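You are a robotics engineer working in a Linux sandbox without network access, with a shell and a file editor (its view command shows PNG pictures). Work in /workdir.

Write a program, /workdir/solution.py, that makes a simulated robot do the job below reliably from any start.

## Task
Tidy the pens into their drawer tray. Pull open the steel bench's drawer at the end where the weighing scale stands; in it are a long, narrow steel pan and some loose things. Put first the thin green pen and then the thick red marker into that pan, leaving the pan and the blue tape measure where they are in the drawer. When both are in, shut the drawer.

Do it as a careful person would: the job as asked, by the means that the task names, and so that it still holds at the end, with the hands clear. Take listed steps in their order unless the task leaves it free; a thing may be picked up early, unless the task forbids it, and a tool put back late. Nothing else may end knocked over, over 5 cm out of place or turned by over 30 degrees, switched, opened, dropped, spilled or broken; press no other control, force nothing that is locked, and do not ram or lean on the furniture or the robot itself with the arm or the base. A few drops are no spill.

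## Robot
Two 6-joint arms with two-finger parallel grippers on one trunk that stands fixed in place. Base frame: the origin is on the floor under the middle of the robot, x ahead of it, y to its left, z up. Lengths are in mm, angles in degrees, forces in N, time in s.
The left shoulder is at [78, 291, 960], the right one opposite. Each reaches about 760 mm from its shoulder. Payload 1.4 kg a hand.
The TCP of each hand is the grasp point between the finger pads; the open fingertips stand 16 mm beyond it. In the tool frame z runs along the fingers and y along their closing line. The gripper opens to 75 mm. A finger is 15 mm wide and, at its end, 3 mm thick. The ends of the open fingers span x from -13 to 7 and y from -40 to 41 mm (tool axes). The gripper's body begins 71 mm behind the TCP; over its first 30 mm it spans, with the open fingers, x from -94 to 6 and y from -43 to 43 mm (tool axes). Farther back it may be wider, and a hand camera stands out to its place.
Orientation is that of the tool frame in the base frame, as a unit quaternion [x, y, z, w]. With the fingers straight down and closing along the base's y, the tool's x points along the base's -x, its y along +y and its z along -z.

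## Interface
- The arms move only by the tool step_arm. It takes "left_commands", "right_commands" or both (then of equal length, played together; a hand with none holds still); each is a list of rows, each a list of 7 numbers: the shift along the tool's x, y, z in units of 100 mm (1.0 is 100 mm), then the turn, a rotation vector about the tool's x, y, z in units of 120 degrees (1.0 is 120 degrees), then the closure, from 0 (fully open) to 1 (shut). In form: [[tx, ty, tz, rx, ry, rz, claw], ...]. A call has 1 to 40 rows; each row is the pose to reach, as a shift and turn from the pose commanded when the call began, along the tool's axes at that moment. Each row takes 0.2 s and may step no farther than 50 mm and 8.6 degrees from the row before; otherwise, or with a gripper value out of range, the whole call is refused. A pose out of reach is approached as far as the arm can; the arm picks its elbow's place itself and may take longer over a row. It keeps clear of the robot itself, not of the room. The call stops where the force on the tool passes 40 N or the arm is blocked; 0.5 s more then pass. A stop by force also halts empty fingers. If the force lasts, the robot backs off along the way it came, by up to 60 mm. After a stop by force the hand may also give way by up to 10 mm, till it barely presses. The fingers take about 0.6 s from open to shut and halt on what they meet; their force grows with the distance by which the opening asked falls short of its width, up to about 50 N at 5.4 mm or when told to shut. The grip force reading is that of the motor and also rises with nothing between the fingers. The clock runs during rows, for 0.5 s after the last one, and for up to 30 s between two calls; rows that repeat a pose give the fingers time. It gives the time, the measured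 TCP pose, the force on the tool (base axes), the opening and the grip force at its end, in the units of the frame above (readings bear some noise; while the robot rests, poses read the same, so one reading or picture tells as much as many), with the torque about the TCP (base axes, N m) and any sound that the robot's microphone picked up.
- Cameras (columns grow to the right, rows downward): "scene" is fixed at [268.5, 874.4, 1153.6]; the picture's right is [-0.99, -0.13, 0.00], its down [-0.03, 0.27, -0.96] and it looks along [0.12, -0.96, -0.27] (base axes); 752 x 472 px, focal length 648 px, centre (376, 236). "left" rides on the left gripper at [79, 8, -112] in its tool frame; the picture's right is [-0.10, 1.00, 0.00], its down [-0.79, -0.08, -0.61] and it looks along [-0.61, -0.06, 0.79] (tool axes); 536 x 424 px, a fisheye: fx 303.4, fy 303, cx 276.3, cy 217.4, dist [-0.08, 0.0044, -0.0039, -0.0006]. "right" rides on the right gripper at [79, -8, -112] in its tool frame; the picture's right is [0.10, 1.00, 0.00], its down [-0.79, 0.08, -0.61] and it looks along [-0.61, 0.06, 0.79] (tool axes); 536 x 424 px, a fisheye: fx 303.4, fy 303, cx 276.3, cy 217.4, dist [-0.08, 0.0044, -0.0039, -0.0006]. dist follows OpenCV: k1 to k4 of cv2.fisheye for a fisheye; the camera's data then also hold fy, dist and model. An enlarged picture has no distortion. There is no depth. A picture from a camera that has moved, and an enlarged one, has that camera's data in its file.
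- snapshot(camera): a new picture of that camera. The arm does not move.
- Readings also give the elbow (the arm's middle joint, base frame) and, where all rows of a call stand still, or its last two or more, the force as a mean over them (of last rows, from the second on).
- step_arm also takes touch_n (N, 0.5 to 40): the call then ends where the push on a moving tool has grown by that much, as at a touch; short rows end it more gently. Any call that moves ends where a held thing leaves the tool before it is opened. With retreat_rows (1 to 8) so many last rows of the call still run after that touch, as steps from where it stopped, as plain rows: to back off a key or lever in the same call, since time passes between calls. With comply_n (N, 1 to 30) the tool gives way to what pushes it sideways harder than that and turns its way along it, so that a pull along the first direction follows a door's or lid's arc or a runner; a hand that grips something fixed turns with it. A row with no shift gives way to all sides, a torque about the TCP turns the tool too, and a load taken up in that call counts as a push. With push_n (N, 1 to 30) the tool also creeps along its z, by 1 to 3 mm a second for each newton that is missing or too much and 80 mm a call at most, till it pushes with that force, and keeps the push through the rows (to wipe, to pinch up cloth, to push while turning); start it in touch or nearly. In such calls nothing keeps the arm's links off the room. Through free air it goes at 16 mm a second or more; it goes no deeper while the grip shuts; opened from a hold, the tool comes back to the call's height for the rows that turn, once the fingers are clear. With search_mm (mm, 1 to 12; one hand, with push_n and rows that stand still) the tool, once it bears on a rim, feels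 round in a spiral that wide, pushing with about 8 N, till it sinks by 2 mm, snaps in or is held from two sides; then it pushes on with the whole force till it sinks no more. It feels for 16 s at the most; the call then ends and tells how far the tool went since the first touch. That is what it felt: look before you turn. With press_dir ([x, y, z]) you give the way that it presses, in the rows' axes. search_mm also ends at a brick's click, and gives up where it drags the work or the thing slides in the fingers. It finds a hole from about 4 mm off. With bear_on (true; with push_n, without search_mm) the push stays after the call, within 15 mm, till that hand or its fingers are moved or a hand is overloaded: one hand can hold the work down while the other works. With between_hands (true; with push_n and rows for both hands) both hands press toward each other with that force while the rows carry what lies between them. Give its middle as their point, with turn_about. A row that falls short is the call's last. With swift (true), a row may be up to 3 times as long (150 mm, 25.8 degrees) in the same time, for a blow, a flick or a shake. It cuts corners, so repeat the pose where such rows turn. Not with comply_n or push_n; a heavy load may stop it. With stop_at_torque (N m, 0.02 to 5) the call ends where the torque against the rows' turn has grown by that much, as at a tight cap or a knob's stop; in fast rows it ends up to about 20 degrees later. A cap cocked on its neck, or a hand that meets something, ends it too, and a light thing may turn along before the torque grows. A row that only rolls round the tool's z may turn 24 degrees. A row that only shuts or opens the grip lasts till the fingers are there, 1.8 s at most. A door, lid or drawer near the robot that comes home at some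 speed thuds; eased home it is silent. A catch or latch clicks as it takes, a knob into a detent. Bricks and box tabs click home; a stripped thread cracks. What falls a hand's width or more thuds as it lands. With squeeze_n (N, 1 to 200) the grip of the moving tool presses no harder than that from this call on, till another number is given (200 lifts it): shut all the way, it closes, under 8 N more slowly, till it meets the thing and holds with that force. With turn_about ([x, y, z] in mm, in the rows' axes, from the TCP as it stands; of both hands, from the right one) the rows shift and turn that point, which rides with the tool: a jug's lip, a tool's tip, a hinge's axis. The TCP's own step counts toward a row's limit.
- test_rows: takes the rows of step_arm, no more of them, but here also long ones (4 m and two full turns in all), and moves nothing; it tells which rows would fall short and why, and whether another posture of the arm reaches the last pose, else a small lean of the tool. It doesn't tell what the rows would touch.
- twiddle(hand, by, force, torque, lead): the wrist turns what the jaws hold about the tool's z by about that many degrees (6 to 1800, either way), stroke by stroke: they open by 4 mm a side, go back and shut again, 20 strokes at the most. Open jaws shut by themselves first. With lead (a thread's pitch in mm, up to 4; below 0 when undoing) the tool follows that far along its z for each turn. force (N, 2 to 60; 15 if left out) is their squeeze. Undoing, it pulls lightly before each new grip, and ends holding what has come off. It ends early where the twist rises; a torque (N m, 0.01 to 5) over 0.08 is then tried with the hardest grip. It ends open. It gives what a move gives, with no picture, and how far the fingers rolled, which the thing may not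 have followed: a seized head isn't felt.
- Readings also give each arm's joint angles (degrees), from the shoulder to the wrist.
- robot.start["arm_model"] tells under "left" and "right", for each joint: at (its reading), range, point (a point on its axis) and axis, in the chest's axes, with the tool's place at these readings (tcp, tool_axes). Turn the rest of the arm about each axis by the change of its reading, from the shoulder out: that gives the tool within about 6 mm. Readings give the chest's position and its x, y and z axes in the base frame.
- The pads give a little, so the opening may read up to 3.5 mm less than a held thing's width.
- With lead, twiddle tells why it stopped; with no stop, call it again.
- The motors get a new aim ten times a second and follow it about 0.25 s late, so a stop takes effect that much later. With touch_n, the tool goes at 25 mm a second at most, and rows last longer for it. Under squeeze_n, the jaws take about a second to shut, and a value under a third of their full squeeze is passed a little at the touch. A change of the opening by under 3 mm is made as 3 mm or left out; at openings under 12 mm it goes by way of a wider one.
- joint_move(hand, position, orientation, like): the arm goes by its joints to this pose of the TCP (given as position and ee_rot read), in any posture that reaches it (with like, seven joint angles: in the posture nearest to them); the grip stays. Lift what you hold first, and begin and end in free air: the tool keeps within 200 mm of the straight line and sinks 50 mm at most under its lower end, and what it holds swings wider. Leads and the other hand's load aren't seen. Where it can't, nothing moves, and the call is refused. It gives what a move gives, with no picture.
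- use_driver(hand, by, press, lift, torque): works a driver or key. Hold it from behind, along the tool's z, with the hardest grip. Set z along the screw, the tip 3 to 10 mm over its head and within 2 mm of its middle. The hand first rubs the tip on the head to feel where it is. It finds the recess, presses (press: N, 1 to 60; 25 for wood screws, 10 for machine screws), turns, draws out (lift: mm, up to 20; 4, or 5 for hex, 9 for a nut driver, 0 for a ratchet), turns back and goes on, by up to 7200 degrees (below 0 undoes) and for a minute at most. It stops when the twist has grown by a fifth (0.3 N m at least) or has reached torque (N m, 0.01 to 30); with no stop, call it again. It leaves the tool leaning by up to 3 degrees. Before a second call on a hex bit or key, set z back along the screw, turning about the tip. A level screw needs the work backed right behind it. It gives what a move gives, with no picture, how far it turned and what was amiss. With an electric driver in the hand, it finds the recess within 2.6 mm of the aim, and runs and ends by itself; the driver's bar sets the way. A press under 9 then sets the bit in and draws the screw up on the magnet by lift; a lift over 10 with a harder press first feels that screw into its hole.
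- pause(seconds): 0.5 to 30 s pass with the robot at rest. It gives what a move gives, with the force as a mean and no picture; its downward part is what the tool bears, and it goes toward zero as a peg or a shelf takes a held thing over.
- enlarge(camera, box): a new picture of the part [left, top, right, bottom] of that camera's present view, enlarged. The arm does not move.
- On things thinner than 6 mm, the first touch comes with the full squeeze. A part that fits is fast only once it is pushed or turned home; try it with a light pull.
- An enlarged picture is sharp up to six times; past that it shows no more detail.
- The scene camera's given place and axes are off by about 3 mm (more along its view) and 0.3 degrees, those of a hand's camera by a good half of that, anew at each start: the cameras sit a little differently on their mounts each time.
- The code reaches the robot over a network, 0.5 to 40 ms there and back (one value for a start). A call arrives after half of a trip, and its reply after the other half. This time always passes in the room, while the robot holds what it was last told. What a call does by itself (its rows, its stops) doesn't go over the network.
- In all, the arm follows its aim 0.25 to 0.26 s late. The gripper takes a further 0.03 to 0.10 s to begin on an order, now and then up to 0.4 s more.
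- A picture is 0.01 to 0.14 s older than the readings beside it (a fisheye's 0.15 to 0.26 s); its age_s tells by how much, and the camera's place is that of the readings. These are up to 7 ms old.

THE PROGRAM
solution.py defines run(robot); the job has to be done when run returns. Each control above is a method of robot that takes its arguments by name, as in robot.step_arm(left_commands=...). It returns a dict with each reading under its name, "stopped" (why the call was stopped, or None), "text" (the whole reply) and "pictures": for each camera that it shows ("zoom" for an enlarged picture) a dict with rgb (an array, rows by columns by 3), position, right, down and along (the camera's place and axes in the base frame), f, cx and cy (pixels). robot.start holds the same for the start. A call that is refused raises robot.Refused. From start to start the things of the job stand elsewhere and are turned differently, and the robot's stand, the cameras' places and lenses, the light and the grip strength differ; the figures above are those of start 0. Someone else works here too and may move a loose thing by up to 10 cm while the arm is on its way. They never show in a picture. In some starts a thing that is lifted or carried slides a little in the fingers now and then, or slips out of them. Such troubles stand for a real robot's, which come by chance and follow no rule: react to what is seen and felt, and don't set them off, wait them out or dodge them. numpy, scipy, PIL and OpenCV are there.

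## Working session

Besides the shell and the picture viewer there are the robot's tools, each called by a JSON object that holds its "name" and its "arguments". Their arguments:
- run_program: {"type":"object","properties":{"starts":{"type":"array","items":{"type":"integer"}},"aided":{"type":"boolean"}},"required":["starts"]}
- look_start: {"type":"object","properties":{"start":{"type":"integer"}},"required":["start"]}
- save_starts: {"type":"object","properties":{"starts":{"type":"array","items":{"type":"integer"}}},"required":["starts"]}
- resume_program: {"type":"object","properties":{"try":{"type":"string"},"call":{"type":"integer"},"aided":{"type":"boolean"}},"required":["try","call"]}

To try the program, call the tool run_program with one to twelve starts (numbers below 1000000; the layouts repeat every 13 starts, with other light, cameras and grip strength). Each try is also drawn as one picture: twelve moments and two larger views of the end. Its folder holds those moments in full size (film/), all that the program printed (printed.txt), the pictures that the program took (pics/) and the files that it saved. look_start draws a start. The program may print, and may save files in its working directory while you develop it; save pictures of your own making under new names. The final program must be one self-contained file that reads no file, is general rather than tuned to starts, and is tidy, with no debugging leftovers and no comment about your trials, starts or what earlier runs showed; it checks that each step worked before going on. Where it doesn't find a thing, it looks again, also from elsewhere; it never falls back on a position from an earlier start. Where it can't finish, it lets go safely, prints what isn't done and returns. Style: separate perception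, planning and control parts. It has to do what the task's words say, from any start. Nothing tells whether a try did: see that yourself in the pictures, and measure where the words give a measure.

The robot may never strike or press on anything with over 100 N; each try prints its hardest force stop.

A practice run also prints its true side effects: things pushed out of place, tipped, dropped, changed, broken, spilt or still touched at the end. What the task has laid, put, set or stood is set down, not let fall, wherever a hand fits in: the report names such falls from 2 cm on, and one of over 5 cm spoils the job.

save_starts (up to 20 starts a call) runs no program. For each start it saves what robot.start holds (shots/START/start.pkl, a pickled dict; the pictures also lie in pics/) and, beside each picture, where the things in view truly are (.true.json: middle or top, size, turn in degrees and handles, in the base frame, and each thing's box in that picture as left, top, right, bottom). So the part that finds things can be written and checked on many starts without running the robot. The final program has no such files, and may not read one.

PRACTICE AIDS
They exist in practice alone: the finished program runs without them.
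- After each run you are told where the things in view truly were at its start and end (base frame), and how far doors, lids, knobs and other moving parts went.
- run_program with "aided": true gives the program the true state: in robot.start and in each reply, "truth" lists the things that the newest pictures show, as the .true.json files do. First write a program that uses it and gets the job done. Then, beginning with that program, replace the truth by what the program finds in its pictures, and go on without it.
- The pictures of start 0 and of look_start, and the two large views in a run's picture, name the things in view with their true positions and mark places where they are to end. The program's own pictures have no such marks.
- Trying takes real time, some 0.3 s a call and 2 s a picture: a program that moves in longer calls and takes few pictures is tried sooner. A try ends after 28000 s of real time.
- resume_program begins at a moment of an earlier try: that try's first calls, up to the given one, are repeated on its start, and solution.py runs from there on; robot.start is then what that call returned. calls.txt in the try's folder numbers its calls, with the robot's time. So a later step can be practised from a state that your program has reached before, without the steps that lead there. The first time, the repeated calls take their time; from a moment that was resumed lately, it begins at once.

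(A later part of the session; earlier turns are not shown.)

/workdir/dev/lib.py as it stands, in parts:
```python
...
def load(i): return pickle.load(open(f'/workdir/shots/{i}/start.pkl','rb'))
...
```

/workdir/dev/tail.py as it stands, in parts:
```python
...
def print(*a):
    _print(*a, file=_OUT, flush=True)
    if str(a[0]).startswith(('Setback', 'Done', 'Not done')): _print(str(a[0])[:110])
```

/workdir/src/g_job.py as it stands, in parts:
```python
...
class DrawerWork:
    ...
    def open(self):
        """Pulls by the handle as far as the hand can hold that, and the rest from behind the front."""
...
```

{"name": "run_program", "arguments": {"starts": [4,5,6,7,8,9,10,11,12,15], "aided": true}}

```text
start 4: the program ran to its end; ended at 217 s after 102 calls; force stops 0; side effects: none; picture: runs/010_start4/film.png
truly, at the start (base frame, mm): tool drawer middle [866.0, -50.0, 771.0], slid to 0.0 (shut 0.0, open 380.0)
truly, at the end (base frame, mm): tool drawer middle [866.0, -50.0, 771.0], slid to -0.0 (shut 0.0, open 380.0); pen middle [864.0, -144.0, 743.0], turned 89.0 degrees; small steel pan middle [840.0, -157.0, 767.0], turned -90.0 degrees; marker pen middle [820.0, -169.0, 747.0], turned -83.0 degrees
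truly, parts that move: tool drawer slides from 0 (shut) to 380 (open) mm: 0 at the start, 0 to 380 on the way, -0 at the end; bucket handle turns from 93 (shut) to -93 (open) degrees: 93 at the start, 93 to 93 on the way, 93 at the end
 1.7 -0.7  0.3] F [3.2 1.  0.9] gap 15.7
 81 look right sc 59 0.80 0.00 op 380.8 (true 380.0) yaw -0.3 err [ 2.7  2.3 -1.1  0.1 -2.2  0.4  4.1 -2.7  0.2 -0.2 -0.7  0.1] at [ 161.3 -101.3  864.8]
      pan 27 0.00 [ 163.9 -111.1   90.1] true [ 164. -107.  -90.]
      green pen 0.90 seen 1.00 [187.9 -96.1  90.3] true [188. -94.  89.]
 82   move right t 174 to [ 150.  -101.9  787.1] miss [ 2.7  0.1  4.7  0.1 -0.8  0.1] F [ 0.5 -0.9  1.1] gap 15.7
 83   move right t 175 to [ 150.  -101.9  787.1] miss [-0.2 -0.5 -1.7 -0.4  0.  -0.4] F [-2.6 -1.   0.7] gap 15.7
 84   move right t 177 to [ 150.  -101.9  757.1] miss [ 0.9  0.4  2.8 -0.3 -0.3 -0.2] F [ 0.3 -0.5  1.7] gap 15.7
 85   gap right 28 -> 29.0 force 0
 86   move right t 181 to [ 150.  -101.9  854.1] miss [ -5.   -2.2 -10.9  -0.5   1.7  -0. ] F [-1.5 -0.5 -2.4] gap 29.0
 87 look right sc 56 0.78 0.00 op 382.2 (true 380.0) yaw -0.3 err [ 2.7  2.  -1.2  0.1 -2.2  0.4  3.7 -3.3 -0.9 -0.1 -0.5  0.2] at [ 145.7 -104.9  842. ]
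      green pen 0.98 seen 1.00 [187.7 -98.1  89.2] true [188. -94.  89.]
      red marker 0.84 seen 1.00 [ 145.9 -124.4  -82.7] true [ 144. -119.  -83.]
 88   gap right 0 -> 0.0 force 39
 90   move right t 191 to [-11.3 -70.  904.7] miss [ 0.6  1.2  0.9  0.2  0.1 -0.5] F [1.9 2.9 0. ] gap 0.0
 91 look right sc 49 0.72 0.60 op 381.6 (true 380.0) yaw -0.3 err [ 2.5  1.9 -1.5  0.1 -2.2  0.4 -1.9 -0.8 -1.7 -0.2 -0.2 -0.1] at [-17.1 -66.5 904.5]
 92   move right t 193 to [ 15.  -70.  839.8] miss [ 1.3  3.5  7.4  0.3 -1.   0.4] F [-1.2 -0.3  0.7] gap 0.0
 93   move right t 194 to [ 15.  -70.  839.8] miss [ 0.5 -0.9 -1.1 -0.  -0.5  0.3] F [-1.3  1.1  1.7] gap 0.0
 95   move right t 203 to [387.6 -70.  830.5] miss [-25.9  -7.7 -31.   -4.6   5.8  -3.8] F [-19.7  -2.9   5.4] gap 0.0
 96   move right t 206 to [ 94.1 -70.  830.5] miss [-23.5  -8.  -30.7  -4.6   5.9  -4.6] F [-19.7  -2.8   5.5] gap 0.0
 97   move right t 208 to [ 54.2 -70.  830.5] miss [-25.8  -8.3 -30.9  -5.    6.8  -4.7] F [-33.5  -6.1   9.5] gap 0.0
 98   move right t 209 to [  6.  -70.  830.5] miss [ -1.1  -7.  -18.7  -0.4   1.2  -0.8] F [ 5.   1.3 -2.3] gap 0.0
 99   move right t 211 to [-60.4 -75.9 837.1] miss [ 1.6  3.2  1.  -0.5  0.2  1.3] F [ 4.1  2.  -2.6] gap 0.0
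100 look right sc 39 0.90 0.70 op 4.6 (true -0.0) yaw -0.3 err [ 1.8  2.  -2.1  0.1 -2.3  0.4 -4.9  0.2 -3.5 -0.1 -0.2 -0.1] at [-59.6 -71.5 835.9]
102   move right t 217 to [-433.3 -378.5  984.7] miss [-6.5  2.7 -1.6  0.5 -1.   0.1] F [-1.3  2.4 -1.1] gap 0.0
Done.

start 5: the program ran to its end; ended at 183 s after 91 calls; force stops 0; side effects: none; picture: runs/010_start5/film.png
truly, at the start (base frame, mm): tool drawer middle [816.0, -100.0, 771.0], slid to 0.0 (shut 0.0, open 380.0)
truly, at the end (base frame, mm): tool drawer middle [816.0, -100.0, 771.0], slid to -0.0 (shut 0.0, open 380.0)
truly, parts that move: tool drawer slides from 0 (shut) to 380 (open) mm: 0 at the start, 0 to 380 on the way, -0 at the end; bucket handle turns from 93 (shut) to -93 (open) degrees: 93 at the start, 93 to 93 on the way, 93 at the end
144.7 -80.4  90.2] true [144. -80. -90.]
      green pen 0.96 seen 1.00 [133.6 -79.1  89.8] true [134. -79.  89.]
 70   move right t 142 to [164.7 -90.7 789.4] miss [ 4.  -0.4  6.6  0.4 -1.2  0.3] F [-0.3 -0.5  1.1] gap 15.6
 71   move right t 143 to [164.7 -90.7 789.4] miss [ 0.1 -1.1 -1.5 -0.3  0.1 -0.1] F [ 0.1 -1.6  1.1] gap 15.6
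 72   move right t 144 to [164.7 -90.7 759.4] miss [ 2.3  0.6  2.4  0.  -0.5 -0.1] F [-0.1 -0.9  5.2] gap 15.8
 73   gap right 28 -> 28.8 force 0
 74   move right t 148 to [164.7 -90.7 856.4] miss [-3.9 -2.  -9.7 -0.5  0.9 -0.1] F [ 0.6 -0.5 -2.9] gap 28.8
 75 look right sc 46 0.69 0.00 op 380.3 (true 380.0) yaw -0.3 err [ 5.8  1.4 -6.1  5.3 -1.9 -3.3 -0.2 -0.6 -0.3 -0.  -0.3 -0.1] at [161.5 -92.1 846.8]
      green pen 0.96 seen 1.00 [133.7 -78.2  89.5] true [134. -79.  89.]
      red marker 0.84 seen 1.00 [170.2 -63.7  86.9] true [171. -68.  86.]
 76   gap right 0 -> 0.0 force 42
 77   move right t 153 to [  3.1 -70.  909.1] miss [ 0.8 -0.4  1.8  0.6 -1.   0.4] F [2.5 0.8 0.5] gap 0.0
 78 look right sc 57 0.77 0.61 op 380.8 (true 380.0) yaw -0.3 err [ 5.7  1.5 -6.2  5.3 -1.9 -3.3 -0.1  0.3 -1.3 -0.4 -0.1 -0.3] at [  4.2 -69.4 909.8]
 79   move right t 156 to [ 17.7 -70.  840.7] miss [ 1.1 -0.6  3.2  0.1 -0.4  0.1] F [-1.   0.7  1.1] gap 0.0
 81   move right t 165 to [386.7 -70.  830.5] miss [-20.6 -10.3 -22.7  -2.9   5.2  -3.3] F [-13.5  -2.    4.8] gap 0.0
 82   move right t 167 to [ 83.4 -70.  830.5] miss [-20.7 -10.3 -22.3  -2.8   5.2  -3.3] F [-14.9  -1.6   3.9] gap 0.0
 83   move right t 168 to [ 52.3 -70.  830.5] miss [-19.6 -10.6 -22.4  -2.7   5.1  -3.3] F [-14.2  -2.4   3.7] gap 0.0
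 84   move right t 170 to [ 50.2 -70.  830.5] miss [-23.4 -10.7 -22.6  -3.2   5.7  -3.8] F [-22.1  -3.2   8. ] gap 0.0
 85   move right t 171 to [ 54.  -70.  830.5] miss [-27.2 -10.8 -22.7  -3.7   6.2  -4.3] F [-24.8  -3.8   8.2] gap 0.0
 86   move right t 172 to [ 57.9 -70.  830.5] miss [-30.8 -10.7 -22.7  -4.6   6.7  -5.1] F [-28.7  -3.9  10.3] gap 0.0
 87   move right t 175 to [  6.  -70.  830.5] miss [  0.5  -1.8 -10.2  -0.2   1.4  -0.6] F [ 3.2  1.1 -4.2] gap 0.0
 88   move right t 176 to [-58.7 -71.  845.8] miss [-0.4  1.5  1.8 -0.3 -0.2  1. ] F [ 3.5  0.4 -2.3] gap 0.0
 89 look right sc 37 0.87 0.67 op 4.9 (true -0.0) yaw -0.3 err [ 5.   1.7 -6.2  5.2 -2.  -3.3 -5.5  0.5  0.4 -0.1 -0.3 -0.1] at [-59.7 -69.6 849.6]
 91   move right t 182 to [-381.1 -317.3  988.2] miss [-6.4  1.5 -1.1 -0.2 -0.7  0.4] F [-2.2  2.5 -1.6] gap 0.0
Done.

start 6: the program ran to its end; ended at 188 s after 93 calls; force stops 0; side effects: none; picture: runs/010_start6/film.png
truly, at the start (base frame, mm): tool drawer middle [816.0, -50.0, 771.0], slid to 0.0 (shut 0.0, open 380.0)
truly, at the end (base frame, mm): tool drawer middle [816.0, -50.0, 771.0], slid to -0.0 (shut 0.0, open 380.0)
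truly, parts that move: tool drawer slides from 0 (shut) to 380 (open) mm: 0 at the start, 0 to 380 on the way, -0 at the end; bucket handle turns from 93 (shut) to -93 (open) degrees: 93 at the start, 93 to 93 on the way, 93 at the end
 216.5 -145.3  792.8] miss [ 1.5 -0.   2.4  0.1 -0.6  0. ] F [-0.6 -0.1  2.3] gap 16.9
 72   move right t 145 to [ 216.5 -145.3  792.8] miss [-2.2 -0.8 -3.1 -0.3  0.6 -0.1] F [-6.4 -0.9  1.6] gap 16.9
 73   move right t 146 to [ 216.5 -145.3  762.8] miss [ 3.   0.2  5.   0.1 -0.5  0. ] F [0.1 0.7 3. ] gap 16.9
 74   move right t 148 to [ 219.4 -145.1  763.8] miss [ 0.7  0.   1.3  0.  -0.1  0.1] F [0.2 0.3 2.3] gap 16.9
 75   gap right 28 -> 28.8 force 0
 76   move right t 152 to [ 216.5 -145.3  859.8] miss [ -3.3  -1.1 -14.5  -0.5   1.5   0.1] F [ 0.9  0.4 -1.5] gap 28.8
 77 look right sc 46 0.77 0.00 op 381.6 (true 380.0) yaw -0.2 err [-9.3  1.   1.9 -4.2 -1.3  1.2  1.9  0.1 -1.  -0.1 -0.8  0. ] at [ 214.1 -146.8  844.7]
      green pen 0.63 seen 1.00 [ 216.3 -112.3    0.9] true [ 215. -112.    0.]
      red marker 0.93 seen 1.00 [ 210.4 -154.5    9.3] true [ 209. -156.   10.]
 78   gap right 0 -> 0.0 force 40
 79   move right t 158 to [  3.1 -70.  909.1] miss [ 3.1  0.9 -0.7 -0.  -0.2 -0.6] F [2.7 1.8 0.8] gap 0.0
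 80 look right sc 57 0.79 0.71 op 381.6 (true 380.0) yaw -0.2 err [-9.4  0.9  1.9 -4.2 -1.3  1.2 -0.5 -0.5 -0.1  0.2 -0.1 -0.3] at [  3.6 -69.7 909.4]
 81   move right t 160 to [ 17.7 -70.  840.7] miss [-0.2  2.8  4.8  0.4 -0.5  0.1] F [ 0.1 -0.7  1.7] gap 0.0
 82   move right t 161 to [ 17.7 -70.  840.7] miss [-0.1  0.6  0.6  0.  -0.3  0. ] F [0.2 1.1 1.3] gap 0.0
 84   move right t 170 to [387.5 -70.  830.5] miss [-26.3 -10.8 -27.3  -5.1   5.6  -3.5] F [-18.8  -2.7   6.1] gap 0.0
 85   move right t 173 to [ 94.9 -70.  830.5] miss [-26.4 -11.  -27.   -5.2   5.6  -4.3] F [-20.5  -3.6   4.7] gap 0.0
 86   move right t 175 to [ 58.2 -70.  830.5] miss [-25.9 -10.7 -26.6  -5.2   5.7  -4.4] F [-21.4  -3.4   5.9] gap 0.0
 87   move right t 176 to [ 56.6 -70.  830.5] miss [-27.5 -10.8 -26.9  -5.5   6.   -4.5] F [-27.2  -5.    7.6] gap 0.0
 88   move right t 177 to [ 58.2 -70.  830.5] miss [-31.1 -10.4 -26.9  -6.2   6.7  -5.2] F [-30.6  -4.9   9.9] gap 0.0
 89   move right t 179 to [  6.  -70.  830.5] miss [ -0.3  -4.2 -12.2  -1.    1.2  -0.4] F [ 4.3  2.7 -2.9] gap 0.0
 90   move right t 181 to [-59.6 -73.4 843.6] miss [ 1.2  1.5  2.2  0.2 -0.2  0.8] F [ 2.5  0.8 -3.7] gap 0.0
 91 look right sc 41 0.89 0.73 op 6.0 (true -0.0) yaw -0.2 err [-10.    1.    1.8  -4.3  -1.4   1.3  -6.6   0.5  -1.1   0.    0.4  -0. ] at [-56.9 -70.8 844.8]
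 93   move right t 188 to [-384.1 -389.   987.4] miss [-7.2  0.9 -5.1  0.4 -0.8 -0.2] F [-1.6  1.7 -1.8] gap 0.0
Done.

start 7: the program ran to its end; ended at 218 s after 109 calls; force stops 1, the hardest at 40 N; side effects: none; picture: runs/010_start7/film.png
truly, at the start (base frame, mm): tool drawer middle [866.0, -100.0, 771.0], slid to 0.0 (shut 0.0, open 380.0)
truly, at the end (base frame, mm): tool drawer middle [866.0, -100.0, 771.0], slid to -0.0 (shut 0.0, open 380.0); pen middle [906.0, -278.0, 745.0], turned -10.0 degrees; small steel pan middle [879.0, -255.0, 767.0], turned 179.0 degrees; marker pen middle [866.0, -241.0, 747.0], turned -5.0 degrees
truly, parts that move: tool drawer slides from 0 (shut) to 380 (open) mm: 0 at the start, 0 to 380 on the way, -0 at the end; bucket handle turns from 93 (shut) to -93 (open) degrees: 93 at the start, 93 to 93 on the way, 93 at the end
[ 1.   0.8  0.5  0.1 -0.2  0.5] F [-1.4  0.6  0.8] gap 0.0
 90   move right t 189 to [386.2 -70.  830.5] miss [-26.2  -3.9 -31.1  -3.8   6.5  -3.1] F [-19.5  -1.9   5.7] gap 0.0
 91   move right t 192 to [ 94.9 -70.  830.5] miss [-24.3  -3.7 -30.7  -3.6   6.6  -3.6] F [-22.2  -2.8   6.3] gap 0.0
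 92   move right t 193 to [ 55.  -70.  830.5] miss [-23.8  -3.7 -30.5  -3.5   6.4  -3.7] F [-23.4  -3.    5.5] gap 0.0
   ! 93 stopped in row 4 (right hand): the force on the tool passed its limit at 40 N (the readings are from after the stop); the commanded pose is now the measured one []
 94   move right t 196 to [  6.  -70.  830.5] miss [-23.1  -2.3 -26.3  -3.9   7.2  -3.6] F [ 5.9  0.6 -1.9] gap 0.0
 95   move right t 198 to [-79.3 -66.4 835.9] miss [-2.6  1.2 -6.9 -0.5  1.5  0.1] F [ 6.7  3.  -4. ] gap 0.0
 96 look right sc 36 0.87 0.58 op 4.7 (true 0.0) yaw 0.3 err [-7.7 -2.1 -1.3 -2.2  1.4 -1.8 -5.1  1.1 -0.3 -0.3 -0.   0.1] at [-81.1 -64.7 829.1]
Setback: the right arm stopped (stopped in row 4 (right hand): the force on the tool passed its limit at 40 N (the readings are from after the stop); the commanded pose is now the measured one)
 97   gap right 0 -> 0.0 force 0
 98   move right t 200 to [-59.8 -70.  854.4] miss [-1.   2.1  4.6  0.4 -0.9 -0.3] F [ 2.3  2.2 -0.9] gap 0.0
 99 look right sc 38 0.87 0.66 op 6.0 (true 0.0) yaw 0.3 err [-8.1 -2.  -1.2 -2.2  1.4 -1.9 -6.7  1.7  0.9 -0.4  0.1  0.2] at [-61.7 -67.2 860.5]
100   move right t 203 to [  6.  -70.  830.5] miss [-1.4 -1.1 13.2  0.3 -1.   0. ] F [-5.8 -0.9  2.4] gap 0.0
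101   move right t 204 to [  6.  -70.  830.5] miss [-0.6 -0.1 -3.1  0.1  0.1  0. ] F [-5.4 -1.   2.5] gap 0.0
102   move right t 205 to [ 30.  -70.  830.5] miss [-5.3  1.6 -1.2 -0.7  0.4 -1.4] F [-17.7  -2.8   6.8] gap 0.0
103   move right t 206 to [ 34.  -70.  830.5] miss [-9.   1.8 -1.2 -1.4  0.8 -2.2] F [-23.4  -2.9   8.3] gap 0.0
104   move right t 208 to [ 40.  -70.  830.5] miss [-14.6   2.   -1.2  -2.6   1.4  -3.8] F [-30.1  -4.   10.2] gap 0.0
105   move right t 210 to [  6.  -70.  830.5] miss [ -0.6  -1.1 -17.4  -0.7   1.5  -0.5] F [ 4.6  1.8 -3.7] gap 0.0
106   move right t 211 to [-59.8 -70.3 838.7] miss [ 2.1 -1.6  1.1  0.2  0.1  0.7] F [ 4.   0.5 -2.8] gap 0.0
107 look right sc 43 0.88 0.69 op 6.4 (true -0.0) yaw 0.3 err [-8.2 -2.  -1.3 -2.2  1.4 -1.9 -6.2  2.3 -0.3 -0.3 -0.1  0.1] at [-56.9 -71.2 838.4]
109   move right t 218 to [-428.4 -332.   986.6] miss [-6.6  3.1 -0.8 -0.  -0.9  0.1] F [-1.8  2.4 -1.3] gap 0.0
Done.

start 8: the program ran to its end; ended at 233 s after 111 calls; force stops 0; side effects: none; picture: runs/010_start8/film.png
truly, at the start (base frame, mm): tool drawer middle [816.0, -50.0, 771.0], slid to 0.0 (shut 0.0, open 380.0)
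truly, at the end (base frame, mm): tool drawer middle [816.0, -50.0, 771.0], slid to -0.0 (shut 0.0, open 380.0); pen middle [806.0, -145.0, 743.0], turned -94.0 degrees; small steel pan middle [790.0, -154.0, 767.0], turned -90.0 degrees
truly, parts that move: tool drawer slides from 0 (shut) to 380 (open) mm: 0 at the start, 0 to 380 on the way, -0 at the end; bucket handle turns from 93 (shut) to -93 (open) degrees: 93 at the start, 93 to 93 on the way, 93 at the end
2 err [ 5.2 -1.  -3.6  0.9 -0.  -2.6  1.5 -4.   0.3  0.4 -0.2 -0.3] at [151.5 -96.2 865.6]
      pan 28 0.52 [ 163.9 -104.2   90.2] true [ 164. -104.  -90.]
      green pen 0.96 seen 1.00 [181.3 -97.2 -93.4] true [180. -95. -94.]
 90   move right t 188 to [144.4 -94.6 788.3] miss [ 1.7  2.1  4.4  0.4 -0.4 -0.2] F [ 0.4 -0.7  1.4] gap 15.8
 91   move right t 190 to [144.4 -94.6 788.3] miss [-1.3  0.3 -1.9 -0.1 -0.1 -0.2] F [ 0.3 -0.6  0.1] gap 15.8
 92   move right t 191 to [144.4 -94.6 758.3] miss [ 1.1  0.4  1.4  0.1 -0.4 -0.1] F [ 0.  -0.5  0.8] gap 15.8
 93   gap right 28 -> 29.0 force 0
 94   move right t 195 to [144.4 -94.6 855.3] miss [ -3.1  -1.6 -10.3  -0.6   1.3   0. ] F [-0.2  0.3 -1.8] gap 29.0
 95 look right sc 58 0.81 0.00 op 382.9 (true 380.0) yaw -0.2 err [ 4.9 -1.1 -3.6  0.9 -0.  -2.6  0.3 -3.5 -0.3  0.2 -0.1 -0.2] at [140.8 -95.7 844.3]
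      green pen 0.96 seen 1.00 [181.  -98.  -93.5] true [180. -95. -94.]
      red marker 0.85 seen 1.00 [ 136.2 -124.6  -80.6] true [ 134. -120.  -81.]
 96   gap right 0 -> 0.0 force 33
 98   move right t 205 to [  3.1 -70.  909.1] miss [ 1.8  0.3  2.4 -0.3 -0.5 -0.3] F [2.1 1.7 0.2] gap 0.0
 99 look right sc 51 0.70 0.66 op 382.5 (true 380.0) yaw -0.2 err [ 4.8 -1.1 -3.7  0.9 -0.1 -2.5 -1.5 -1.  -0.5 -0.5 -0.2 -0.5] at [  2.6 -67.4 911.4]
100   move right t 207 to [ 17.7 -70.  840.7] miss [-0.9  1.7  4.   0.6 -0.8  0.2] F [-2.3  1.3  1.9] gap 0.0
101   move right t 208 to [ 17.7 -70.  840.7] miss [-1.5 -1.1 -2.2  0.1  0.1 -0. ] F [-3.4 -1.4  1.3] gap 0.0
103   move right t 217 to [388.5 -70.  830.5] miss [-25.9  -8.5 -28.9  -4.5   5.4  -2.8] F [-16.9  -1.7   5.7] gap 0.0
104   move right t 220 to [ 93.9 -70.  830.5] miss [-23.2  -8.3 -28.6  -4.2   5.4  -3.4] F [-19.3  -3.1   6.2] gap 0.0
105   move right t 221 to [ 53.8 -70.  830.5] miss [-26.   -7.9 -28.7  -4.7   6.   -3.6] F [-25.1  -4.7   7.3] gap 0.0
106   move right t 223 to [ 56.6 -70.  830.5] miss [-29.8  -7.8 -28.6  -5.4   6.4  -4.2] F [-27.5  -5.3   9.5] gap 0.0
107   move right t 225 to [  6.  -70.  830.5] miss [ -0.8  -2.8 -18.4  -0.8   1.8  -0.1] F [ 4.8  1.4 -2.8] gap 0.0
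108   move right t 227 to [-59.8 -72.3 838.1] miss [ 1.   1.1  1.6  0.1 -0.3  0.6] F [ 3.5  2.  -2.6] gap 0.0
109 look right sc 37 0.86 0.62 op 4.9 (true -0.0) yaw -0.2 err [ 4.2 -0.8 -3.8  0.9 -0.2 -2.7 -3.7  1.7 -0.3 -0.7 -0.1 -0.1] at [-58.3 -68.3 839.9]
111   move right t 233 to [-376.6 -375.5  986.5] miss [-5.6  1.  -0.9  0.4 -0.9  0.3] F [-0.8  2.2 -1.2] gap 0.0
Done.

start 9: the program ran to its end; ended at 183 s after 91 calls; force stops 0; side effects: none; picture: runs/010_start9/film.png
truly, at the start (base frame, mm): tool drawer middle [816.0, -50.0, 771.0], slid to 0.0 (shut 0.0, open 380.0)
truly, at the end (base frame, mm): tool drawer middle [816.0, -50.0, 771.0], slid to -0.0 (shut 0.0, open 380.0)
truly, parts that move: tool drawer slides from 0 (shut) to 380 (open) mm: 0 at the start, 0 to 380 on the way, -0 at the end; bucket handle turns from 93 (shut) to -93 (open) degrees: 93 at the start, 93 to 93 on the way, 93 at the end
 F [ 4.1  0.5 -0.2] gap 15.9
 71 look right sc 62 0.81 0.00 op 380.8 (true 380.0) yaw -0.1 err [ 1.6 -0.3 -2.3  1.3  1.5 -3.9 -2.2 -1.   0.8  0.1 -0.   0. ] at [ 200.1 -133.2  861.5]
      pan 28 0.21 [ 241.9 -131.    12.6] true [ 239. -131. -167.]
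      green pen 0.69 seen 1.00 [ 248.1 -152.1   10. ] true [ 246. -153.   11.]
 72   move right t 143 to [ 212.7 -127.6  791.1] miss [ 4.2 -1.6  7.9  0.5 -0.9 -0.1] F [-1.6  0.4  1.6] gap 15.9
 73   move right t 144 to [ 212.7 -127.6  791.1] miss [ 1.1 -2.  -0.7 -0.1 -0.4 -0.3] F [-1.4 -1.3  1.9] gap 15.9
 74   move right t 146 to [ 216.1 -124.3  761.1] miss [-2.  -0.3  1.2 -0.1  0.3 -0.1] F [-1.9 -1.3  1.8] gap 15.7
 75   gap right 28 -> 28.7 force 0
 76   move right t 150 to [ 204.4 -135.6  858.1] miss [-4.4  1.  -9.7 -0.5  1.4 -0.1] F [-0.1  1.1 -1.5] gap 28.7
 77 look right sc 56 0.78 0.00 op 380.7 (true 380.0) yaw -0.1 err [ 1.6 -0.3 -2.3  1.3  1.5 -3.9 -1.9 -1.1  0.9  0.1 -0.   0. ] at [ 200.3 -134.8  848.5]
      green pen 0.69 seen 1.00 [ 248.6 -152.1    9.9] true [ 246. -153.   11.]
      red marker 0.69 seen 0.87 [ 249.5 -115.4   19.3] true [ 244. -118.   20.]
 78   gap right 0 -> 0.0 force 23
 79   move right t 156 to [  3.1 -70.  909.1] miss [ 2.9  0.4  1.4  0.5 -0.4 -0.4] F [ 1.9  0.2 -0.2] gap 0.0
 80 look right sc 53 0.78 0.65 op 381.0 (true 380.0) yaw -0.1 err [ 1.5 -0.3 -2.4  1.3  1.4 -3.9 -1.  -0.5 -0.8 -0.1 -0.2 -0.5] at [  6.9 -69.  908.7]
 81   move right t 159 to [ 17.7 -70.  840.7] miss [-0.4  0.2  2.8  0.2 -0.6  0.6] F [-0.3  1.7  2.3] gap 0.0
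 83   move right t 167 to [387.  -70.  830.5] miss [-32.1  -9.2 -28.6  -5.6   6.6  -2.7] F [-19.8  -3.3   5.3] gap 0.0
 84   move right t 170 to [106.6 -70.  830.5] miss [-30.5  -9.  -28.6  -5.3   6.6  -3.7] F [-21.6  -3.4   5.3] gap 0.0
 85   move right t 172 to [ 61.3 -70.  830.5] miss [-31.5  -8.6 -28.3  -5.3   6.6  -3.7] F [-21.5  -3.6   5.8] gap 0.0
 86   move right t 173 to [ 62.3 -70.  830.5] miss [-34.8  -8.7 -28.4  -6.    7.5  -4. ] F [-28.9  -4.8   8.8] gap 0.0
 87   move right t 175 to [  6.  -70.  830.5] miss [-0.6 -1.7 -7.5 -0.5  1.  -0. ] F [ 4.1  1.7 -3.6] gap 0.0
 88   move right t 177 to [-60.  -71.4 848. ] miss [ 0.3  0.5  0.6 -0.3 -0.3  0.6] F [ 3.3  1.2 -2.7] gap 0.0
 89 look right sc 39 0.87 0.71 op 4.6 (true -0.0) yaw -0.1 err [ 0.9 -0.  -2.5  1.3  1.4 -3.9 -5.   1.7 -0.5 -0.5  0.1 -0.1] at [-60.5 -68.5 849.1]
 91   move right t 183 to [-377.1 -375.1  987.9] miss [-3.6  2.1 -2.8  0.4 -0.7  0.2] F [-2.   1.1 -2.6] gap 0.0
Done.

start 10: the program ran to its end; ended at 212 s after 102 calls; force stops 0; side effects: none; picture: runs/010_start10/film.png
truly, at the start (base frame, mm): tool drawer middle [866.0, -100.0, 771.0], slid to 0.0 (shut 0.0, open 380.0)
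truly, at the end (base frame, mm): tool drawer middle [866.0, -100.0, 771.0], slid to -0.0 (shut 0.0, open 380.0); pen middle [858.0, -209.0, 743.0], turned 95.0 degrees; small steel pan middle [840.0, -202.0, 767.0], turned -90.0 degrees; marker pen middle [820.0, -210.0, 748.0], turned 95.0 degrees
truly, parts that move: tool drawer slides from 0 (shut) to 380 (open) mm: 0 at the start, 0 to 380 on the way, -0 at the end; bucket handle turns from 93 (shut) to -93 (open) degrees: 93 at the start, 93 to 93 on the way, 93 at the end
02.  -90.]
      green pen 0.98 seen 1.00 [ 181.5 -114.8   95.7] true [ 182. -109.   95.]
 80   move right t 167 to [ 148.6 -104.8  787.6] miss [ 4.   0.3  8.   0.2 -1.3 -0.3] F [-0.9 -0.5  0.8] gap 15.9
 81   move right t 168 to [ 148.6 -104.8  787.6] miss [ 1.3 -0.7  1.   0.  -0.3 -0.4] F [ 0.5 -0.2  1.6] gap 15.9
 82   move right t 170 to [ 148.6 -104.8  757.6] miss [ 0.2 -0.4  0.5 -0.1 -0.  -0.1] F [-1.3 -0.1  1.7] gap 15.9
 83   gap right 28 -> 28.9 force 0
 84   move right t 173 to [ 148.6 -104.8  854.6] miss [ -3.9  -1.3 -10.1  -0.5   1.7   0.3] F [-1.1 -0.3 -2.6] gap 28.9
 85 look right sc 59 0.80 0.00 op 379.7 (true 380.0) yaw -0.3 err [ 1.5 -1.7 -4.8  1.8 -1.1 -1.9  2.1 -0.5 -0.9 -0.2 -0.7  0.1] at [ 145.1 -105.8  844.3]
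      green pen 0.98 seen 1.00 [ 182.  -112.6   95.7] true [ 182. -109.   95.]
      red marker 0.77 seen 1.00 [ 144.3 -117.3   95.2] true [ 144. -109.   95.]
 86   gap right 0 -> 0.0 force 32
 88   move right t 183 to [ -8.5 -70.  905.8] miss [ 2.9 -1.   1.6  0.  -0.9 -0.3] F [2.  1.9 0.8] gap 0.0
 89 look right sc 52 0.71 0.65 op 378.7 (true 380.0) yaw -0.3 err [ 1.7 -1.7 -4.6  1.8 -1.2 -1.8 -0.2 -0.8  1.6 -0.1 -0.1 -0.2] at [ -8.5 -71.5 910. ]
 90   move right t 186 to [ 15.5 -70.  840. ] miss [ 1.2  4.6  6.3  0.4 -0.8  0.6] F [-0.3  1.2  1.8] gap 0.0
 91   move right t 187 to [ 15.5 -70.  840. ] miss [-1.4 -0.7  0.5 -0.   0.1  0.1] F [-1.5  1.2  2.2] gap 0.0
 93   move right t 196 to [384.7 -70.  830.5] miss [-25.4  -7.7 -32.2  -2.    6.3  -3.1] F [-18.9  -2.3   7.9] gap 0.0
 94   move right t 198 to [ 93.2 -70.  830.5] miss [-24.7  -7.6 -32.   -2.2   6.4  -3.4] F [-20.2  -3.5   7.3] gap 0.0
 95   move right t 200 to [ 55.7 -70.  830.5] miss [-22.9  -7.5 -31.6  -2.    6.3  -3.5] F [-20.2  -2.2   7.1] gap 0.0
 96   move right t 201 to [ 53.6 -70.  830.5] miss [-25.8  -7.5 -32.   -2.6   6.8  -3.6] F [-25.8  -2.9   8. ] gap 0.0
 97   move right t 202 to [ 56.6 -70.  830.5] miss [-29.4  -7.5 -32.   -3.5   7.7  -4.2] F [-29.8  -3.7  11.1] gap 0.0
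 98   move right t 204 to [  6.  -70.  830.5] miss [ -3.3  -7.7 -19.9  -0.1   2.2  -0.7] F [ 5.3  2.1 -3.6] gap 0.0
 99   move right t 206 to [-62.2 -76.8 837. ] miss [-0.3  2.6 -1.6 -0.5 -0.2  1. ] F [ 4.   1.7 -2.8] gap 0.0
100 look right sc 35 0.86 0.68 op 4.0 (true -0.0) yaw -0.2 err [ 0.7 -1.6 -4.9  1.7 -1.2 -1.9 -5.5 -0.7 -2.4 -0.3 -0.1 -0.3] at [-62.  -74.4 831.4]
102   move right t 212 to [-430.1 -325.9  984.1] miss [-3.7  1.6  1.3 -0.1 -0.9  0.2] F [-1.5  2.4 -1.8] gap 0.0
Done.

start 11: the program ran to its end; ended at 247 s after 123 calls; force stops 1, the hardest at 40 N; side effects: none; picture: runs/010_start11/film.png
truly, at the start (base frame, mm): tool drawer middle [866.0, -50.0, 771.0], slid to 0.0 (shut 0.0, open 380.0)
truly, at the end (base frame, mm): tool drawer middle [866.0, -50.0, 771.0], slid to -0.0 (shut 0.0, open 380.0); pen middle [934.0, -120.0, 745.0], turned 114.0 degrees; small steel pan middle [916.0, -144.0, 767.0], turned -68.0 degrees
truly, parts that move: tool drawer slides from 0 (shut) to 380 (open) mm: 0 at the start, 0 to 380 on the way, -0 at the end; bucket handle turns from 93 (shut) to -93 (open) degrees: 93 at the start, 93 to 93 on the way, 93 at the end
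 F [0.2 0.8 1.3] gap 0.0
103   move right t 210 to [ 15.6 -70.  840.1] miss [ 0.  -1.3 -1.2 -0.   0.   0.1] F [0.6 1.1 0.7] gap 0.0
105   move right t 220 to [388.9 -70.  830.5] miss [-25.5  -1.  -24.7  -4.2   4.4  -3.1] F [-20.8  -3.6   6. ] gap 0.0
106   move right t 222 to [ 92.9 -70.  830.5] miss [-23.8  -0.9 -23.9  -4.1   4.5  -3.8] F [-20.9  -3.7   6.1] gap 0.0
107   move right t 224 to [ 54.2 -70.  830.5] miss [-24.3  -0.6 -23.9  -4.2   4.8  -3.9] F [-25.7  -4.4   8. ] gap 0.0
   ! 108 stopped in row 3 (right hand): the force on the tool passed its limit at 40 N (the readings are from after the stop); the commanded pose is now the measured one []
109   move right t 227 to [  6.  -70.  830.5] miss [-27.    0.6 -25.6  -5.2   6.1  -4.1] F [ 4.6  2.2 -3.4] gap 0.0
110   move right t 228 to [-83.7 -62.3 835.4] miss [-2.   1.3 -3.3 -0.2  0.6  0.2] F [ 3.4  3.1 -2.6] gap 0.0
111 look right sc 34 0.87 0.54 op 5.5 (true 0.0) yaw -0.1 err [-11.6  -2.7   2.1  -1.   -0.3   0.1  -7.5  -0.6  -0.8  -0.2  -0.2  -0.1] at [-89.8 -61.5 832.1]
Setback: the right arm stopped (stopped in row 3 (right hand): the force on the tool passed its limit at 40 N (the readings are from after the stop); the commanded pose is now the measured one)
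112   gap right 0 -> 0.0 force 0
113   move right t 231 to [-59.8 -70.  854.4] miss [ 0.   0.1  2.1 -0.1 -0.6 -0.6] F [ 3.4  2.4 -1.3] gap 0.0
114 look right sc 42 0.89 0.74 op 6.3 (true 0.0) yaw -0.1 err [-11.9  -2.7   2.1  -1.1  -0.3   0.1  -7.9  -0.4  -0.4  -0.2   0.1  -0.1] at [-60.1 -69.8 857.1]
115   move right t 233 to [  6.  -70.  830.5] miss [-1.9  2.1 13.3  1.  -1.5 -0.3] F [-5.2 -2.8  1.3] gap 0.0
116   move right t 234 to [  6.  -70.  830.5] miss [ 0.5  0.5  0.2 -0.   0.2  0.3] F [-6.4 -2.3  2.6] gap 0.0
117   move right t 236 to [ 30.  -70.  830.5] miss [-8.7  2.4  1.  -2.2  1.5 -2.1] F [-22.9  -4.8   7.4] gap 0.0
118   move right t 237 to [ 34.  -70.  830.5] miss [-12.5   2.5   1.   -2.9   1.9  -3. ] F [-26.   -4.1   9.4] gap 0.0
119   move right t 238 to [  6.  -70.  830.5] miss [ -0.2  -0.9 -16.1  -1.1   1.9  -0. ] F [ 5.7  3.2 -3.2] gap 0.0
120   move right t 240 to [-59.1 -70.4 840.5] miss [ 2.7 -1.3  0.   0.1  0.   0.8] F [ 5.1  1.8 -1.9] gap 0.0
121 look right sc 42 0.89 0.66 op 6.2 (true -0.0) yaw -0.1 err [-11.9  -2.8   2.   -1.1  -0.3   0.1  -6.8  -0.8  -1.1  -0.1  -0.   -0.1] at [-55.4 -72.2 839.7]
123   move right t 247 to [-433.5 -385.9  990.1] miss [-6.2  1.7 -1.6  0.1 -0.9 -0.1] F [-2.8  1.8 -2.7] gap 0.0
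Done.

start 12: the program ran to its end; ended at 200 s after 95 calls; force stops 0; side effects: none; picture: runs/010_start12/film.png
truly, at the start (base frame, mm): tool drawer middle [816.0, -50.0, 771.0], slid to 0.0 (shut 0.0, open 380.0)
truly, at the end (base frame, mm): tool drawer middle [816.0, -50.0, 771.0], slid to -0.0 (shut 0.0, open 380.0); pen middle [862.0, -120.0, 744.0], turned -69.0 degrees; small steel pan middle [836.0, -153.0, 767.0], turned 117.0 degrees
truly, parts that move: tool drawer slides from 0 (shut) to 380 (open) mm: 0 at the start, 0 to 380 on the way, -0 at the end; bucket handle turns from 93 (shut) to -93 (open) degrees: 93 at the start, 93 to 93 on the way, 93 at the end
104.8  117.4] true [ 210. -103.  117.]
      green pen 0.90 seen 1.00 [235.4 -72.7 -69. ] true [236. -70. -69.]
 73   move right t 154 to [198.3 -97.  784.8] miss [ 3.7  0.7  9.3  0.4 -0.9 -0.2] F [-0.1  0.   1.9] gap 15.8
 74   move right t 155 to [198.3 -97.  784.8] miss [-0.6 -0.5  0.3  0.2 -0.5 -0.1] F [-0.5  0.2  1.6] gap 15.8
 75   move right t 157 to [198.3 -97.  754.8] miss [ 0.1  0.3  1.8 -0.1 -0.  -0. ] F [-0.7 -0.5  1.4] gap 15.8
 76   gap right 28 -> 29.0 force 0
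 77   move right t 161 to [198.3 -97.  851.8] miss [ -2.8  -1.5 -12.   -0.8   1.5   0. ] F [-0.7  0.7 -2.3] gap 29.0
 78 look right sc 40 0.69 0.00 op 380.6 (true 380.0) yaw -0.0 err [-2.   0.3 -4.  -0.6  0.3 -3.9 -0.7 -0.8 -0.8  0.4 -0.5 -0.1] at [196.3 -99.5 839.5]
      green pen 0.95 seen 1.00 [235.4 -72.5 -68.9] true [236. -70. -69.]
      red marker 0.85 seen 1.00 [ 194.2 -108.5  -68.5] true [ 192. -106.  -69.]
 79   gap right 0 -> 0.0 force 31
 81   move right t 170 to [  3.1 -70.  909.1] miss [ 3.  -1.9  2.2 -0.2 -1.  -0.6] F [1.5 1.2 0. ] gap 0.0
 82 look right sc 60 0.75 0.69 op 380.5 (true 380.0) yaw -0.0 err [-2.1  0.2 -4.2 -0.7  0.3 -3.9 -0.8 -0.6 -1.   0.1 -0.2 -0.3] at [  5.7 -71.8 910.9]
 83   move right t 173 to [ 17.7 -70.  840.7] miss [ 0.3  4.   4.7  0.5 -0.3  0.3] F [-0.7  1.2  1.7] gap 0.0
 84   move right t 174 to [ 17.7 -70.  840.7] miss [-1.4  0.2 -0.9  0.2 -0.1  0.3] F [-1.1  1.1  1.6] gap 0.0
 86   move right t 183 to [386.5 -70.  830.5] miss [-25.   -7.5 -27.3  -3.8   4.9  -2.8] F [-16.5  -1.5   5.2] gap 0.0
 87   move right t 186 to [ 92.2 -70.  830.5] miss [-24.4  -7.4 -26.8  -3.7   5.   -3.1] F [-17.1  -4.4   5.2] gap 0.0
 88   move right t 187 to [ 55.3 -70.  830.5] miss [-25.3  -7.1 -26.7  -3.8   5.1  -3.2] F [-17.7  -3.4   3.3] gap 0.0
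 89   move right t 188 to [ 55.8 -70.  830.5] miss [-27.2  -7.3 -26.9  -4.    5.2  -3.3] F [-22.   -4.1   7. ] gap 0.0
 90   move right t 190 to [ 57.7 -70.  830.5] miss [-30.9  -7.2 -26.8  -4.8   5.9  -4.1] F [-27.5  -4.3   9.3] gap 0.0
 91   move right t 192 to [  6.  -70.  830.5] miss [ -3.3  -3.8 -17.   -0.8   1.5  -0.3] F [ 3.7  1.  -2.9] gap 0.0
 92   move right t 194 to [-62.4 -73.1 839.2] miss [ 0.9  1.1  0.9 -0.1  0.   0.7] F [ 5.5  2.7 -4.4] gap 0.0
 93 look right sc 38 0.89 0.74 op 5.1 (true -0.0) yaw 0.1 err [-2.9  0.2 -4.3 -0.8  0.2 -4.  -3.8 -2.1  0.8 -0.4 -0.4 -0.2] at [-59.5 -74.2 842.5]
 95   move right t 200 to [-378.7 -384.   986. ] miss [-6.4  1.7 -3.7  0.3 -1.3 -0.1] F [-1.8  2.3 -1.6] gap 0.0
Done.

start 15: the program ran to its end; ended at 184 s after 90 calls; force stops 0; side effects: none; picture: runs/010_start15/film.png
truly, at the start (base frame, mm): tool drawer middle [866.0, -50.0, 771.0], slid to 0.0 (shut 0.0, open 380.0)
truly, at the end (base frame, mm): tool drawer middle [866.0, -50.0, 771.0], slid to -0.0 (shut 0.0, open 380.0)
truly, parts that move: tool drawer slides from 0 (shut) to 380 (open) mm: 0 at the start, 0 to 380 on the way, -0 at the end; bucket handle turns from 93 (shut) to -93 (open) degrees: 93 at the start, 93 to 93 on the way, 93 at the end
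-77.   95.7] true [281. -82. -84.]
      green pen 0.95 seen 1.00 [299.8 -81.6  93. ] true [301. -83.  94.]
 69   move right t 142 to [ 268.  -103.   792.1] miss [ 5.5 -3.1  4.5  0.3 -0.7  0. ] F [-0.6  0.4  0.7] gap 15.6
 70   move right t 143 to [ 268.  -103.   792.1] miss [-1.6 -0.4 -4.  -0.   0.3  0.2] F [-2.7 -1.6  0.5] gap 15.6
 71   move right t 145 to [268.8 -94.9 762.1] miss [-0.3  0.1  3.2 -0.2 -0.2 -0.2] F [-2.8 -1.3  1. ] gap 15.6
 72   gap right 28 -> 28.9 force 0
 73   move right t 149 to [ 265.9 -122.5  859.1] miss [ -3.5   1.7 -16.7  -0.8   1.4  -0.4] F [-0.7 -0.1 -1.6] gap 28.9
 74 look right sc 41 0.71 0.00 op 382.6 (true 380.0) yaw 0.1 err [ 4.9  2.8 -4.7  5.   0.6  0.1 -6.1  1.6 -0.9 -0.1 -0.   0.2] at [ 261.1 -118.2  841.5]
      green pen 0.94 seen 1.00 [299.7 -80.7  93.6] true [301. -83.  94.]
      red marker 0.78 seen 1.00 [267.3 -81.9 -84.8] true [266. -90. -85.]
 75   gap right 0 -> 0.0 force 12
 76   move right t 154 to [ -4.5 -70.  907.1] miss [ 1.3  0.5  2.1  0.3  0.3 -0.2] F [2.4 2.7 0.4] gap 0.0
 77 look right sc 49 0.72 0.68 op 382.5 (true 380.0) yaw 0.1 err [ 4.9  2.9 -4.8  4.9  0.6  0.2 -0.5  0.7 -0.9  0.2  0.  -0.2] at [  2.3 -70.3 909.2]
 78   move right t 157 to [ 16.3 -70.  840.3] miss [ 1.2  1.8  4.3  0.8 -0.9 -0.2] F [-0.7 -0.2  1.4] gap 0.0
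 79   move right t 158 to [ 16.3 -70.  840.3] miss [ 0.3 -0.1 -0.4 -0.  -0.3  0.3] F [-1.7 -0.7  1. ] gap 0.0
 81   move right t 167 to [388.5 -70.  830.5] miss [-24.5  -6.9 -27.8  -4.6   5.7  -2.6] F [-18.1  -3.2   4.3] gap 0.0
 82   move right t 169 to [ 91.2 -70.  830.5] miss [-22.3  -6.3 -27.4  -4.3   5.8  -3.2] F [-17.9  -3.1   4.2] gap 0.0
 83   move right t 171 to [ 53.  -70.  830.5] miss [-23.4  -6.5 -27.4  -4.4   6.   -3.2] F [-20.7  -2.9   4.7] gap 0.0
 84   move right t 172 to [ 54.  -70.  830.5] miss [-27.   -6.4 -27.2  -5.1   6.9  -3.5] F [-24.4  -4.7   7.7] gap 0.0
 85   move right t 173 to [ 57.8 -70.  830.5] miss [-30.8  -6.5 -27.2  -6.    7.5  -4.1] F [-28.4  -5.2   8. ] gap 0.0
 86   move right t 176 to [  6.  -70.  830.5] miss [ -0.9  -5.8 -14.3  -1.    1.5  -0.5] F [ 4.8  1.5 -3.5] gap 0.0
 87   move right t 177 to [-60.1 -74.8 841.8] miss [ 1.8  2.5  1.7 -0.1 -0.2  0.9] F [ 3.8  1.8 -2.2] gap 0.0
 88 look right sc 40 0.90 0.73 op 3.8 (true -0.0) yaw 0.1 err [ 4.6  2.9 -5.1  4.9  0.5  0.2 -3.6  1.  -2.2 -0.1 -0.1 -0.1] at [-58.  -71.8 842.1]
 90   move right t 184 to [-426.  -366.2  986.5] miss [-6.7  2.1 -3.9  0.3 -1.   0.5] F [-2.7  1.4 -1. ] gap 0.0
Done.
```

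```bash
cd /workdir && cat > dev/chk.py <<'E'
# summary of aided runs: setbacks, true end places in the pan's frame, moves of things, perception errors
import sys,glob,pickle,re,os,numpy as np
np.set_printoptions(precision=0,suppress=True,linewidth=200)
for r in sorted(glob.glob('/workdir/runs/'+sys.argv[1]+'*'),key=lambda r:(r.split('_')[0],int(r.split('start')[1]))):
    L=pickle.load(open(r+'/log.pkl','rb')); T={}; hist={}
    for i,(n,o) in enumerate(L):
        tr=o.get('truth') or []
        for t in tr:
            if t['name']=='tool drawer': H=np.array(t['handles'][0])*[1,1,0]
        for t in tr:
            if t['name'] in('pen','marker pen','small steel pan','tape measure') and any(u['name']=='tool drawer' for u in tr):
                p=np.r_[np.array(t['centre'])-H,t['yaw']]; h=hist.setdefault(t['name'],[])
                if (not h or np.abs(h[-1][1]-p)[:3].max()>6) and (p[2]<800): h.append((i,p))
                T[t['name']]=p
    f=r+'/detail.txt' if os.path.exists(r+'/detail.txt') else r+'/printed.txt'; txt=open(f).read()
    pan=T.get('small steel pan'); out=[]
    for k in('pen','marker pen'):
        if k in T:
            a=np.radians(pan[3]); d=T[k][:2]-pan[:2]; out.append('%s %s z%.0f yaw%.0f'%(k[:3],np.array([d@[np.cos(a),np.sin(a)],d@[-np.sin(a),np.cos(a)]]),T[k][2],(T[k][3]-pan[3]+90)%180-90))
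    sh=[float(m) for m in re.findall(r'look \w+ sc \d+ ([\d.]+)',txt)]
    print(os.path.basename(r),'|',' '.join(out),'| min share %.2f'%min(sh),txt.strip().split('\n')[-1][:60])
    for k,h in hist.items():
        if len(h)>(2 if 'pen' in k else 1): print('      moved',k,[(i,p.round().tolist()) for i,p in h])
    for l in txt.split('\n'):
        if l.startswith('Setback') or (l.startswith('   !') and 'reach' in l): print('     ',l[:150])
E
python dev/chk.py 010
```

```text
010_start4 | pen [-13.  24.] z743 yaw-1 mar [ 12. -20.] z747 yaw7 | min share 0.65 Done.
      moved pen [(25, [250.0, 194.0, 740.0, -160.0]), (59, [179.0, -86.0, 769.0, 89.0]), (61, [183.0, -94.0, 744.0, 89.0])]
      moved marker pen [(39, [111.0, 133.0, 744.0, 97.0]), (82, [151.0, -119.0, 782.0, -84.0]), (83, [148.0, -120.0, 775.0, -84.0]), (84, [149.0, -119.0, 750.0, -84.0])]
      Setback: the green pen is not where it was
010_start5 | pen [ -1. -10.] z743 yaw-1 mar [-12.  27.] z749 yaw-4 | min share 0.60 Done.
      moved pen [(25, [273.0, 127.0, 740.0, -20.0]), (53, [134.0, -79.0, 780.0, 90.0]), (54, [127.0, -81.0, 772.0, 91.0]), (55, [134.0, -78.0, 748.0, 90.0])]
      moved marker pen [(37, [116.0, 154.0, 744.0, 106.0]), (70, [176.0, -66.0, 786.0, 86.0]), (71, [172.0, -68.0, 777.0, 86.0]), (72, [175.0, -67.0, 753.0, 86.0])]
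010_start6 | pen [-2. 17.] z745 yaw-2 mar [-11. -27.] z747 yaw8 | min share 0.66 Done.
      moved pen [(25, [245.0, 133.0, 740.0, -52.0]), (54, [217.0, -120.0, 783.0, 0.0]), (55, [209.0, -119.0, 767.0, 0.0]), (56, [215.0, -112.0, 745.0, 0.0])]
      moved marker pen [(37, [94.0, 103.0, 744.0, -71.0]), (71, [205.0, -150.0, 784.0, 10.0]), (73, [206.0, -150.0, 757.0, 10.0]), (75, [209.0, -156.0, 747.0, 10.0])]
010_start7 | pen [-27.  23.] z745 yaw-9 mar [ 13. -14.] z747 yaw-4 | min share 0.64 Done.
      moved pen [(25, [257.0, 161.0, 740.0, -10.0]), (60, [226.0, -179.0, 784.0, -10.0]), (61, [222.0, -180.0, 775.0, -10.0]), (62, [230.0, -179.0, 752.0, -10.0]), (63, [230.0, -178.0, 745.0, -10.0])]
      moved marker pen [(39, [104.0, 148.0, 744.0, -75.0]), (77, [189.0, -135.0, 786.0, -5.0]), (78, [184.0, -136.0, 775.0, -5.0]), (79, [190.0, -135.0, 756.0, -5.0]), (81, [191.0, -141.0, 747.0, -5.0])]
         ! 45 None [('left hand out of reach, approached as far as the arm can', 'row 16 (row 16: joint 4 at its end (1 is at the shoulder); short by 17.0 m
      Setback: the right arm stopped (stopped in row 4 (right hand): the force on the tool passed its limit at 40 N (the readings are from after the stop); 
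010_start8 | pen [-9. 16.] z743 yaw-4 mar [ 16. -30.] z747 yaw9 | min share 0.66 Done.
      moved pen [(25, [228.0, 161.0, 740.0, 70.0]), (50, [224.0, 154.0, 740.0, 75.0]), (69, [181.0, -94.0, 791.0, -94.0]), (70, [176.0, -89.0, 770.0, -94.0]), (71, [182.0, -96.0, 745.0, -94.0]), (72, [192.0, -97.0, 745.0, -95.0]), (73, [180.0, -95.0, 743.0, -94.0])]
      moved marker pen [(37, [116.0, 164.0, 744.0, 101.0]), (90, [146.0, -118.0, 784.0, -82.0]), (92, [145.0, -119.0, 751.0, -82.0]), (94, [134.0, -120.0, 747.0, -81.0])]
      Setback: the left arm stopped (stopped in row 11 (left hand): the held thing left the tool; the commanded pose is now the measured one)
010_start9 | pen [-2. 23.] z745 yaw-2 mar [ -9. -11.] z748 yaw7 | min share 0.68 Done.
      moved pen [(25, [256.0, 155.0, 740.0, 83.0]), (54, [247.0, -148.0, 785.0, 11.0]), (55, [243.0, -152.0, 775.0, 11.0]), (56, [246.0, -153.0, 747.0, 11.0])]
      moved marker pen [(38, [98.0, 138.0, 744.0, 111.0]), (72, [247.0, -119.0, 788.0, 20.0]), (73, [244.0, -121.0, 779.0, 20.0]), (74, [245.0, -117.0, 751.0, 20.0])]
010_start10 | pen [ 7. 18.] z743 yaw5 mar [  8. -20.] z748 yaw5 | min share 0.63 Done.
      moved pen [(25, [261.0, 104.0, 740.0, 164.0]), (59, [184.0, -107.0, 781.0, 96.0]), (60, [178.0, -110.0, 769.0, 96.0]), (61, [181.0, -109.0, 745.0, 95.0])]
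      moved marker pen [(37, [127.0, 175.0, 744.0, -120.0]), (80, [153.0, -108.0, 786.0, 95.0]), (81, [150.0, -109.0, 779.0, 95.0]), (82, [149.0, -109.0, 749.0, 95.0])]
         ! 43 None [('left hand out of reach, approached as far as the arm can', 'row 16 (row 16: joint 4 at its end (1 is at the shoulder); short by 17.0 m
010_start11 | pen [-16.  26.] z745 yaw2 mar [ -6. -12.] z747 yaw-1 | min share 0.59 Done.
      moved pen [(25, [256.0, 172.0, 740.0, -133.0]), (54, [270.0, 161.0, 740.0, -128.0]), (71, [248.0, -71.0, 786.0, 108.0]), (72, [247.0, -73.0, 779.0, 108.0]), (73, [247.0, -73.0, 748.0, 108.0]), (74, [258.0, -70.0, 745.0, 113.0])]
      moved marker pen [(36, [166.0, 152.0, 744.0, 83.0]), (91, [226.0, -86.0, 786.0, -69.0]), (92, [225.0, -87.0, 775.0, -69.0]), (93, [232.0, -91.0, 750.0, -69.0])]
      Setback: the fingers missed the green pen
      Setback: the right arm stopped (stopped in row 3 (right hand): the force on the tool passed its limit at 40 N (the readings are from after the stop); 
010_start12 | pen [ 18. -38.] z744 yaw-6 mar [ 5. 17.] z747 yaw-6 | min share 0.60 Done.
      moved pen [(25, [261.0, 159.0, 740.0, 54.0]), (54, [212.0, -73.0, 775.0, -69.0]), (55, [209.0, -73.0, 766.0, -69.0]), (56, [214.0, -78.0, 744.0, -69.0]), (57, [236.0, -70.0, 744.0, -69.0])]
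      moved marker pen [(36, [139.0, 139.0, 744.0, 67.0]), (73, [202.0, -101.0, 785.0, -69.0]), (74, [198.0, -103.0, 776.0, -69.0]), (75, [199.0, -103.0, 748.0, -69.0]), (77, [192.0, -106.0, 747.0, -69.0])]
010_start15 | pen [ 3. 20.] z744 yaw-2 mar [  6. -16.] z747 yaw-1 | min share 0.61 Done.
      moved pen [(25, [178.0, 166.0, 740.0, 139.0]), (51, [297.0, -92.0, 770.0, 93.0]), (53, [303.0, -83.0, 744.0, 94.0])]
      moved marker pen [(36, [75.0, 45.0, 744.0, -86.0]), (69, [273.0, -100.0, 783.0, -84.0]), (70, [266.0, -97.0, 774.0, -84.0]), (71, [269.0, -89.0, 752.0, -85.0])]
```

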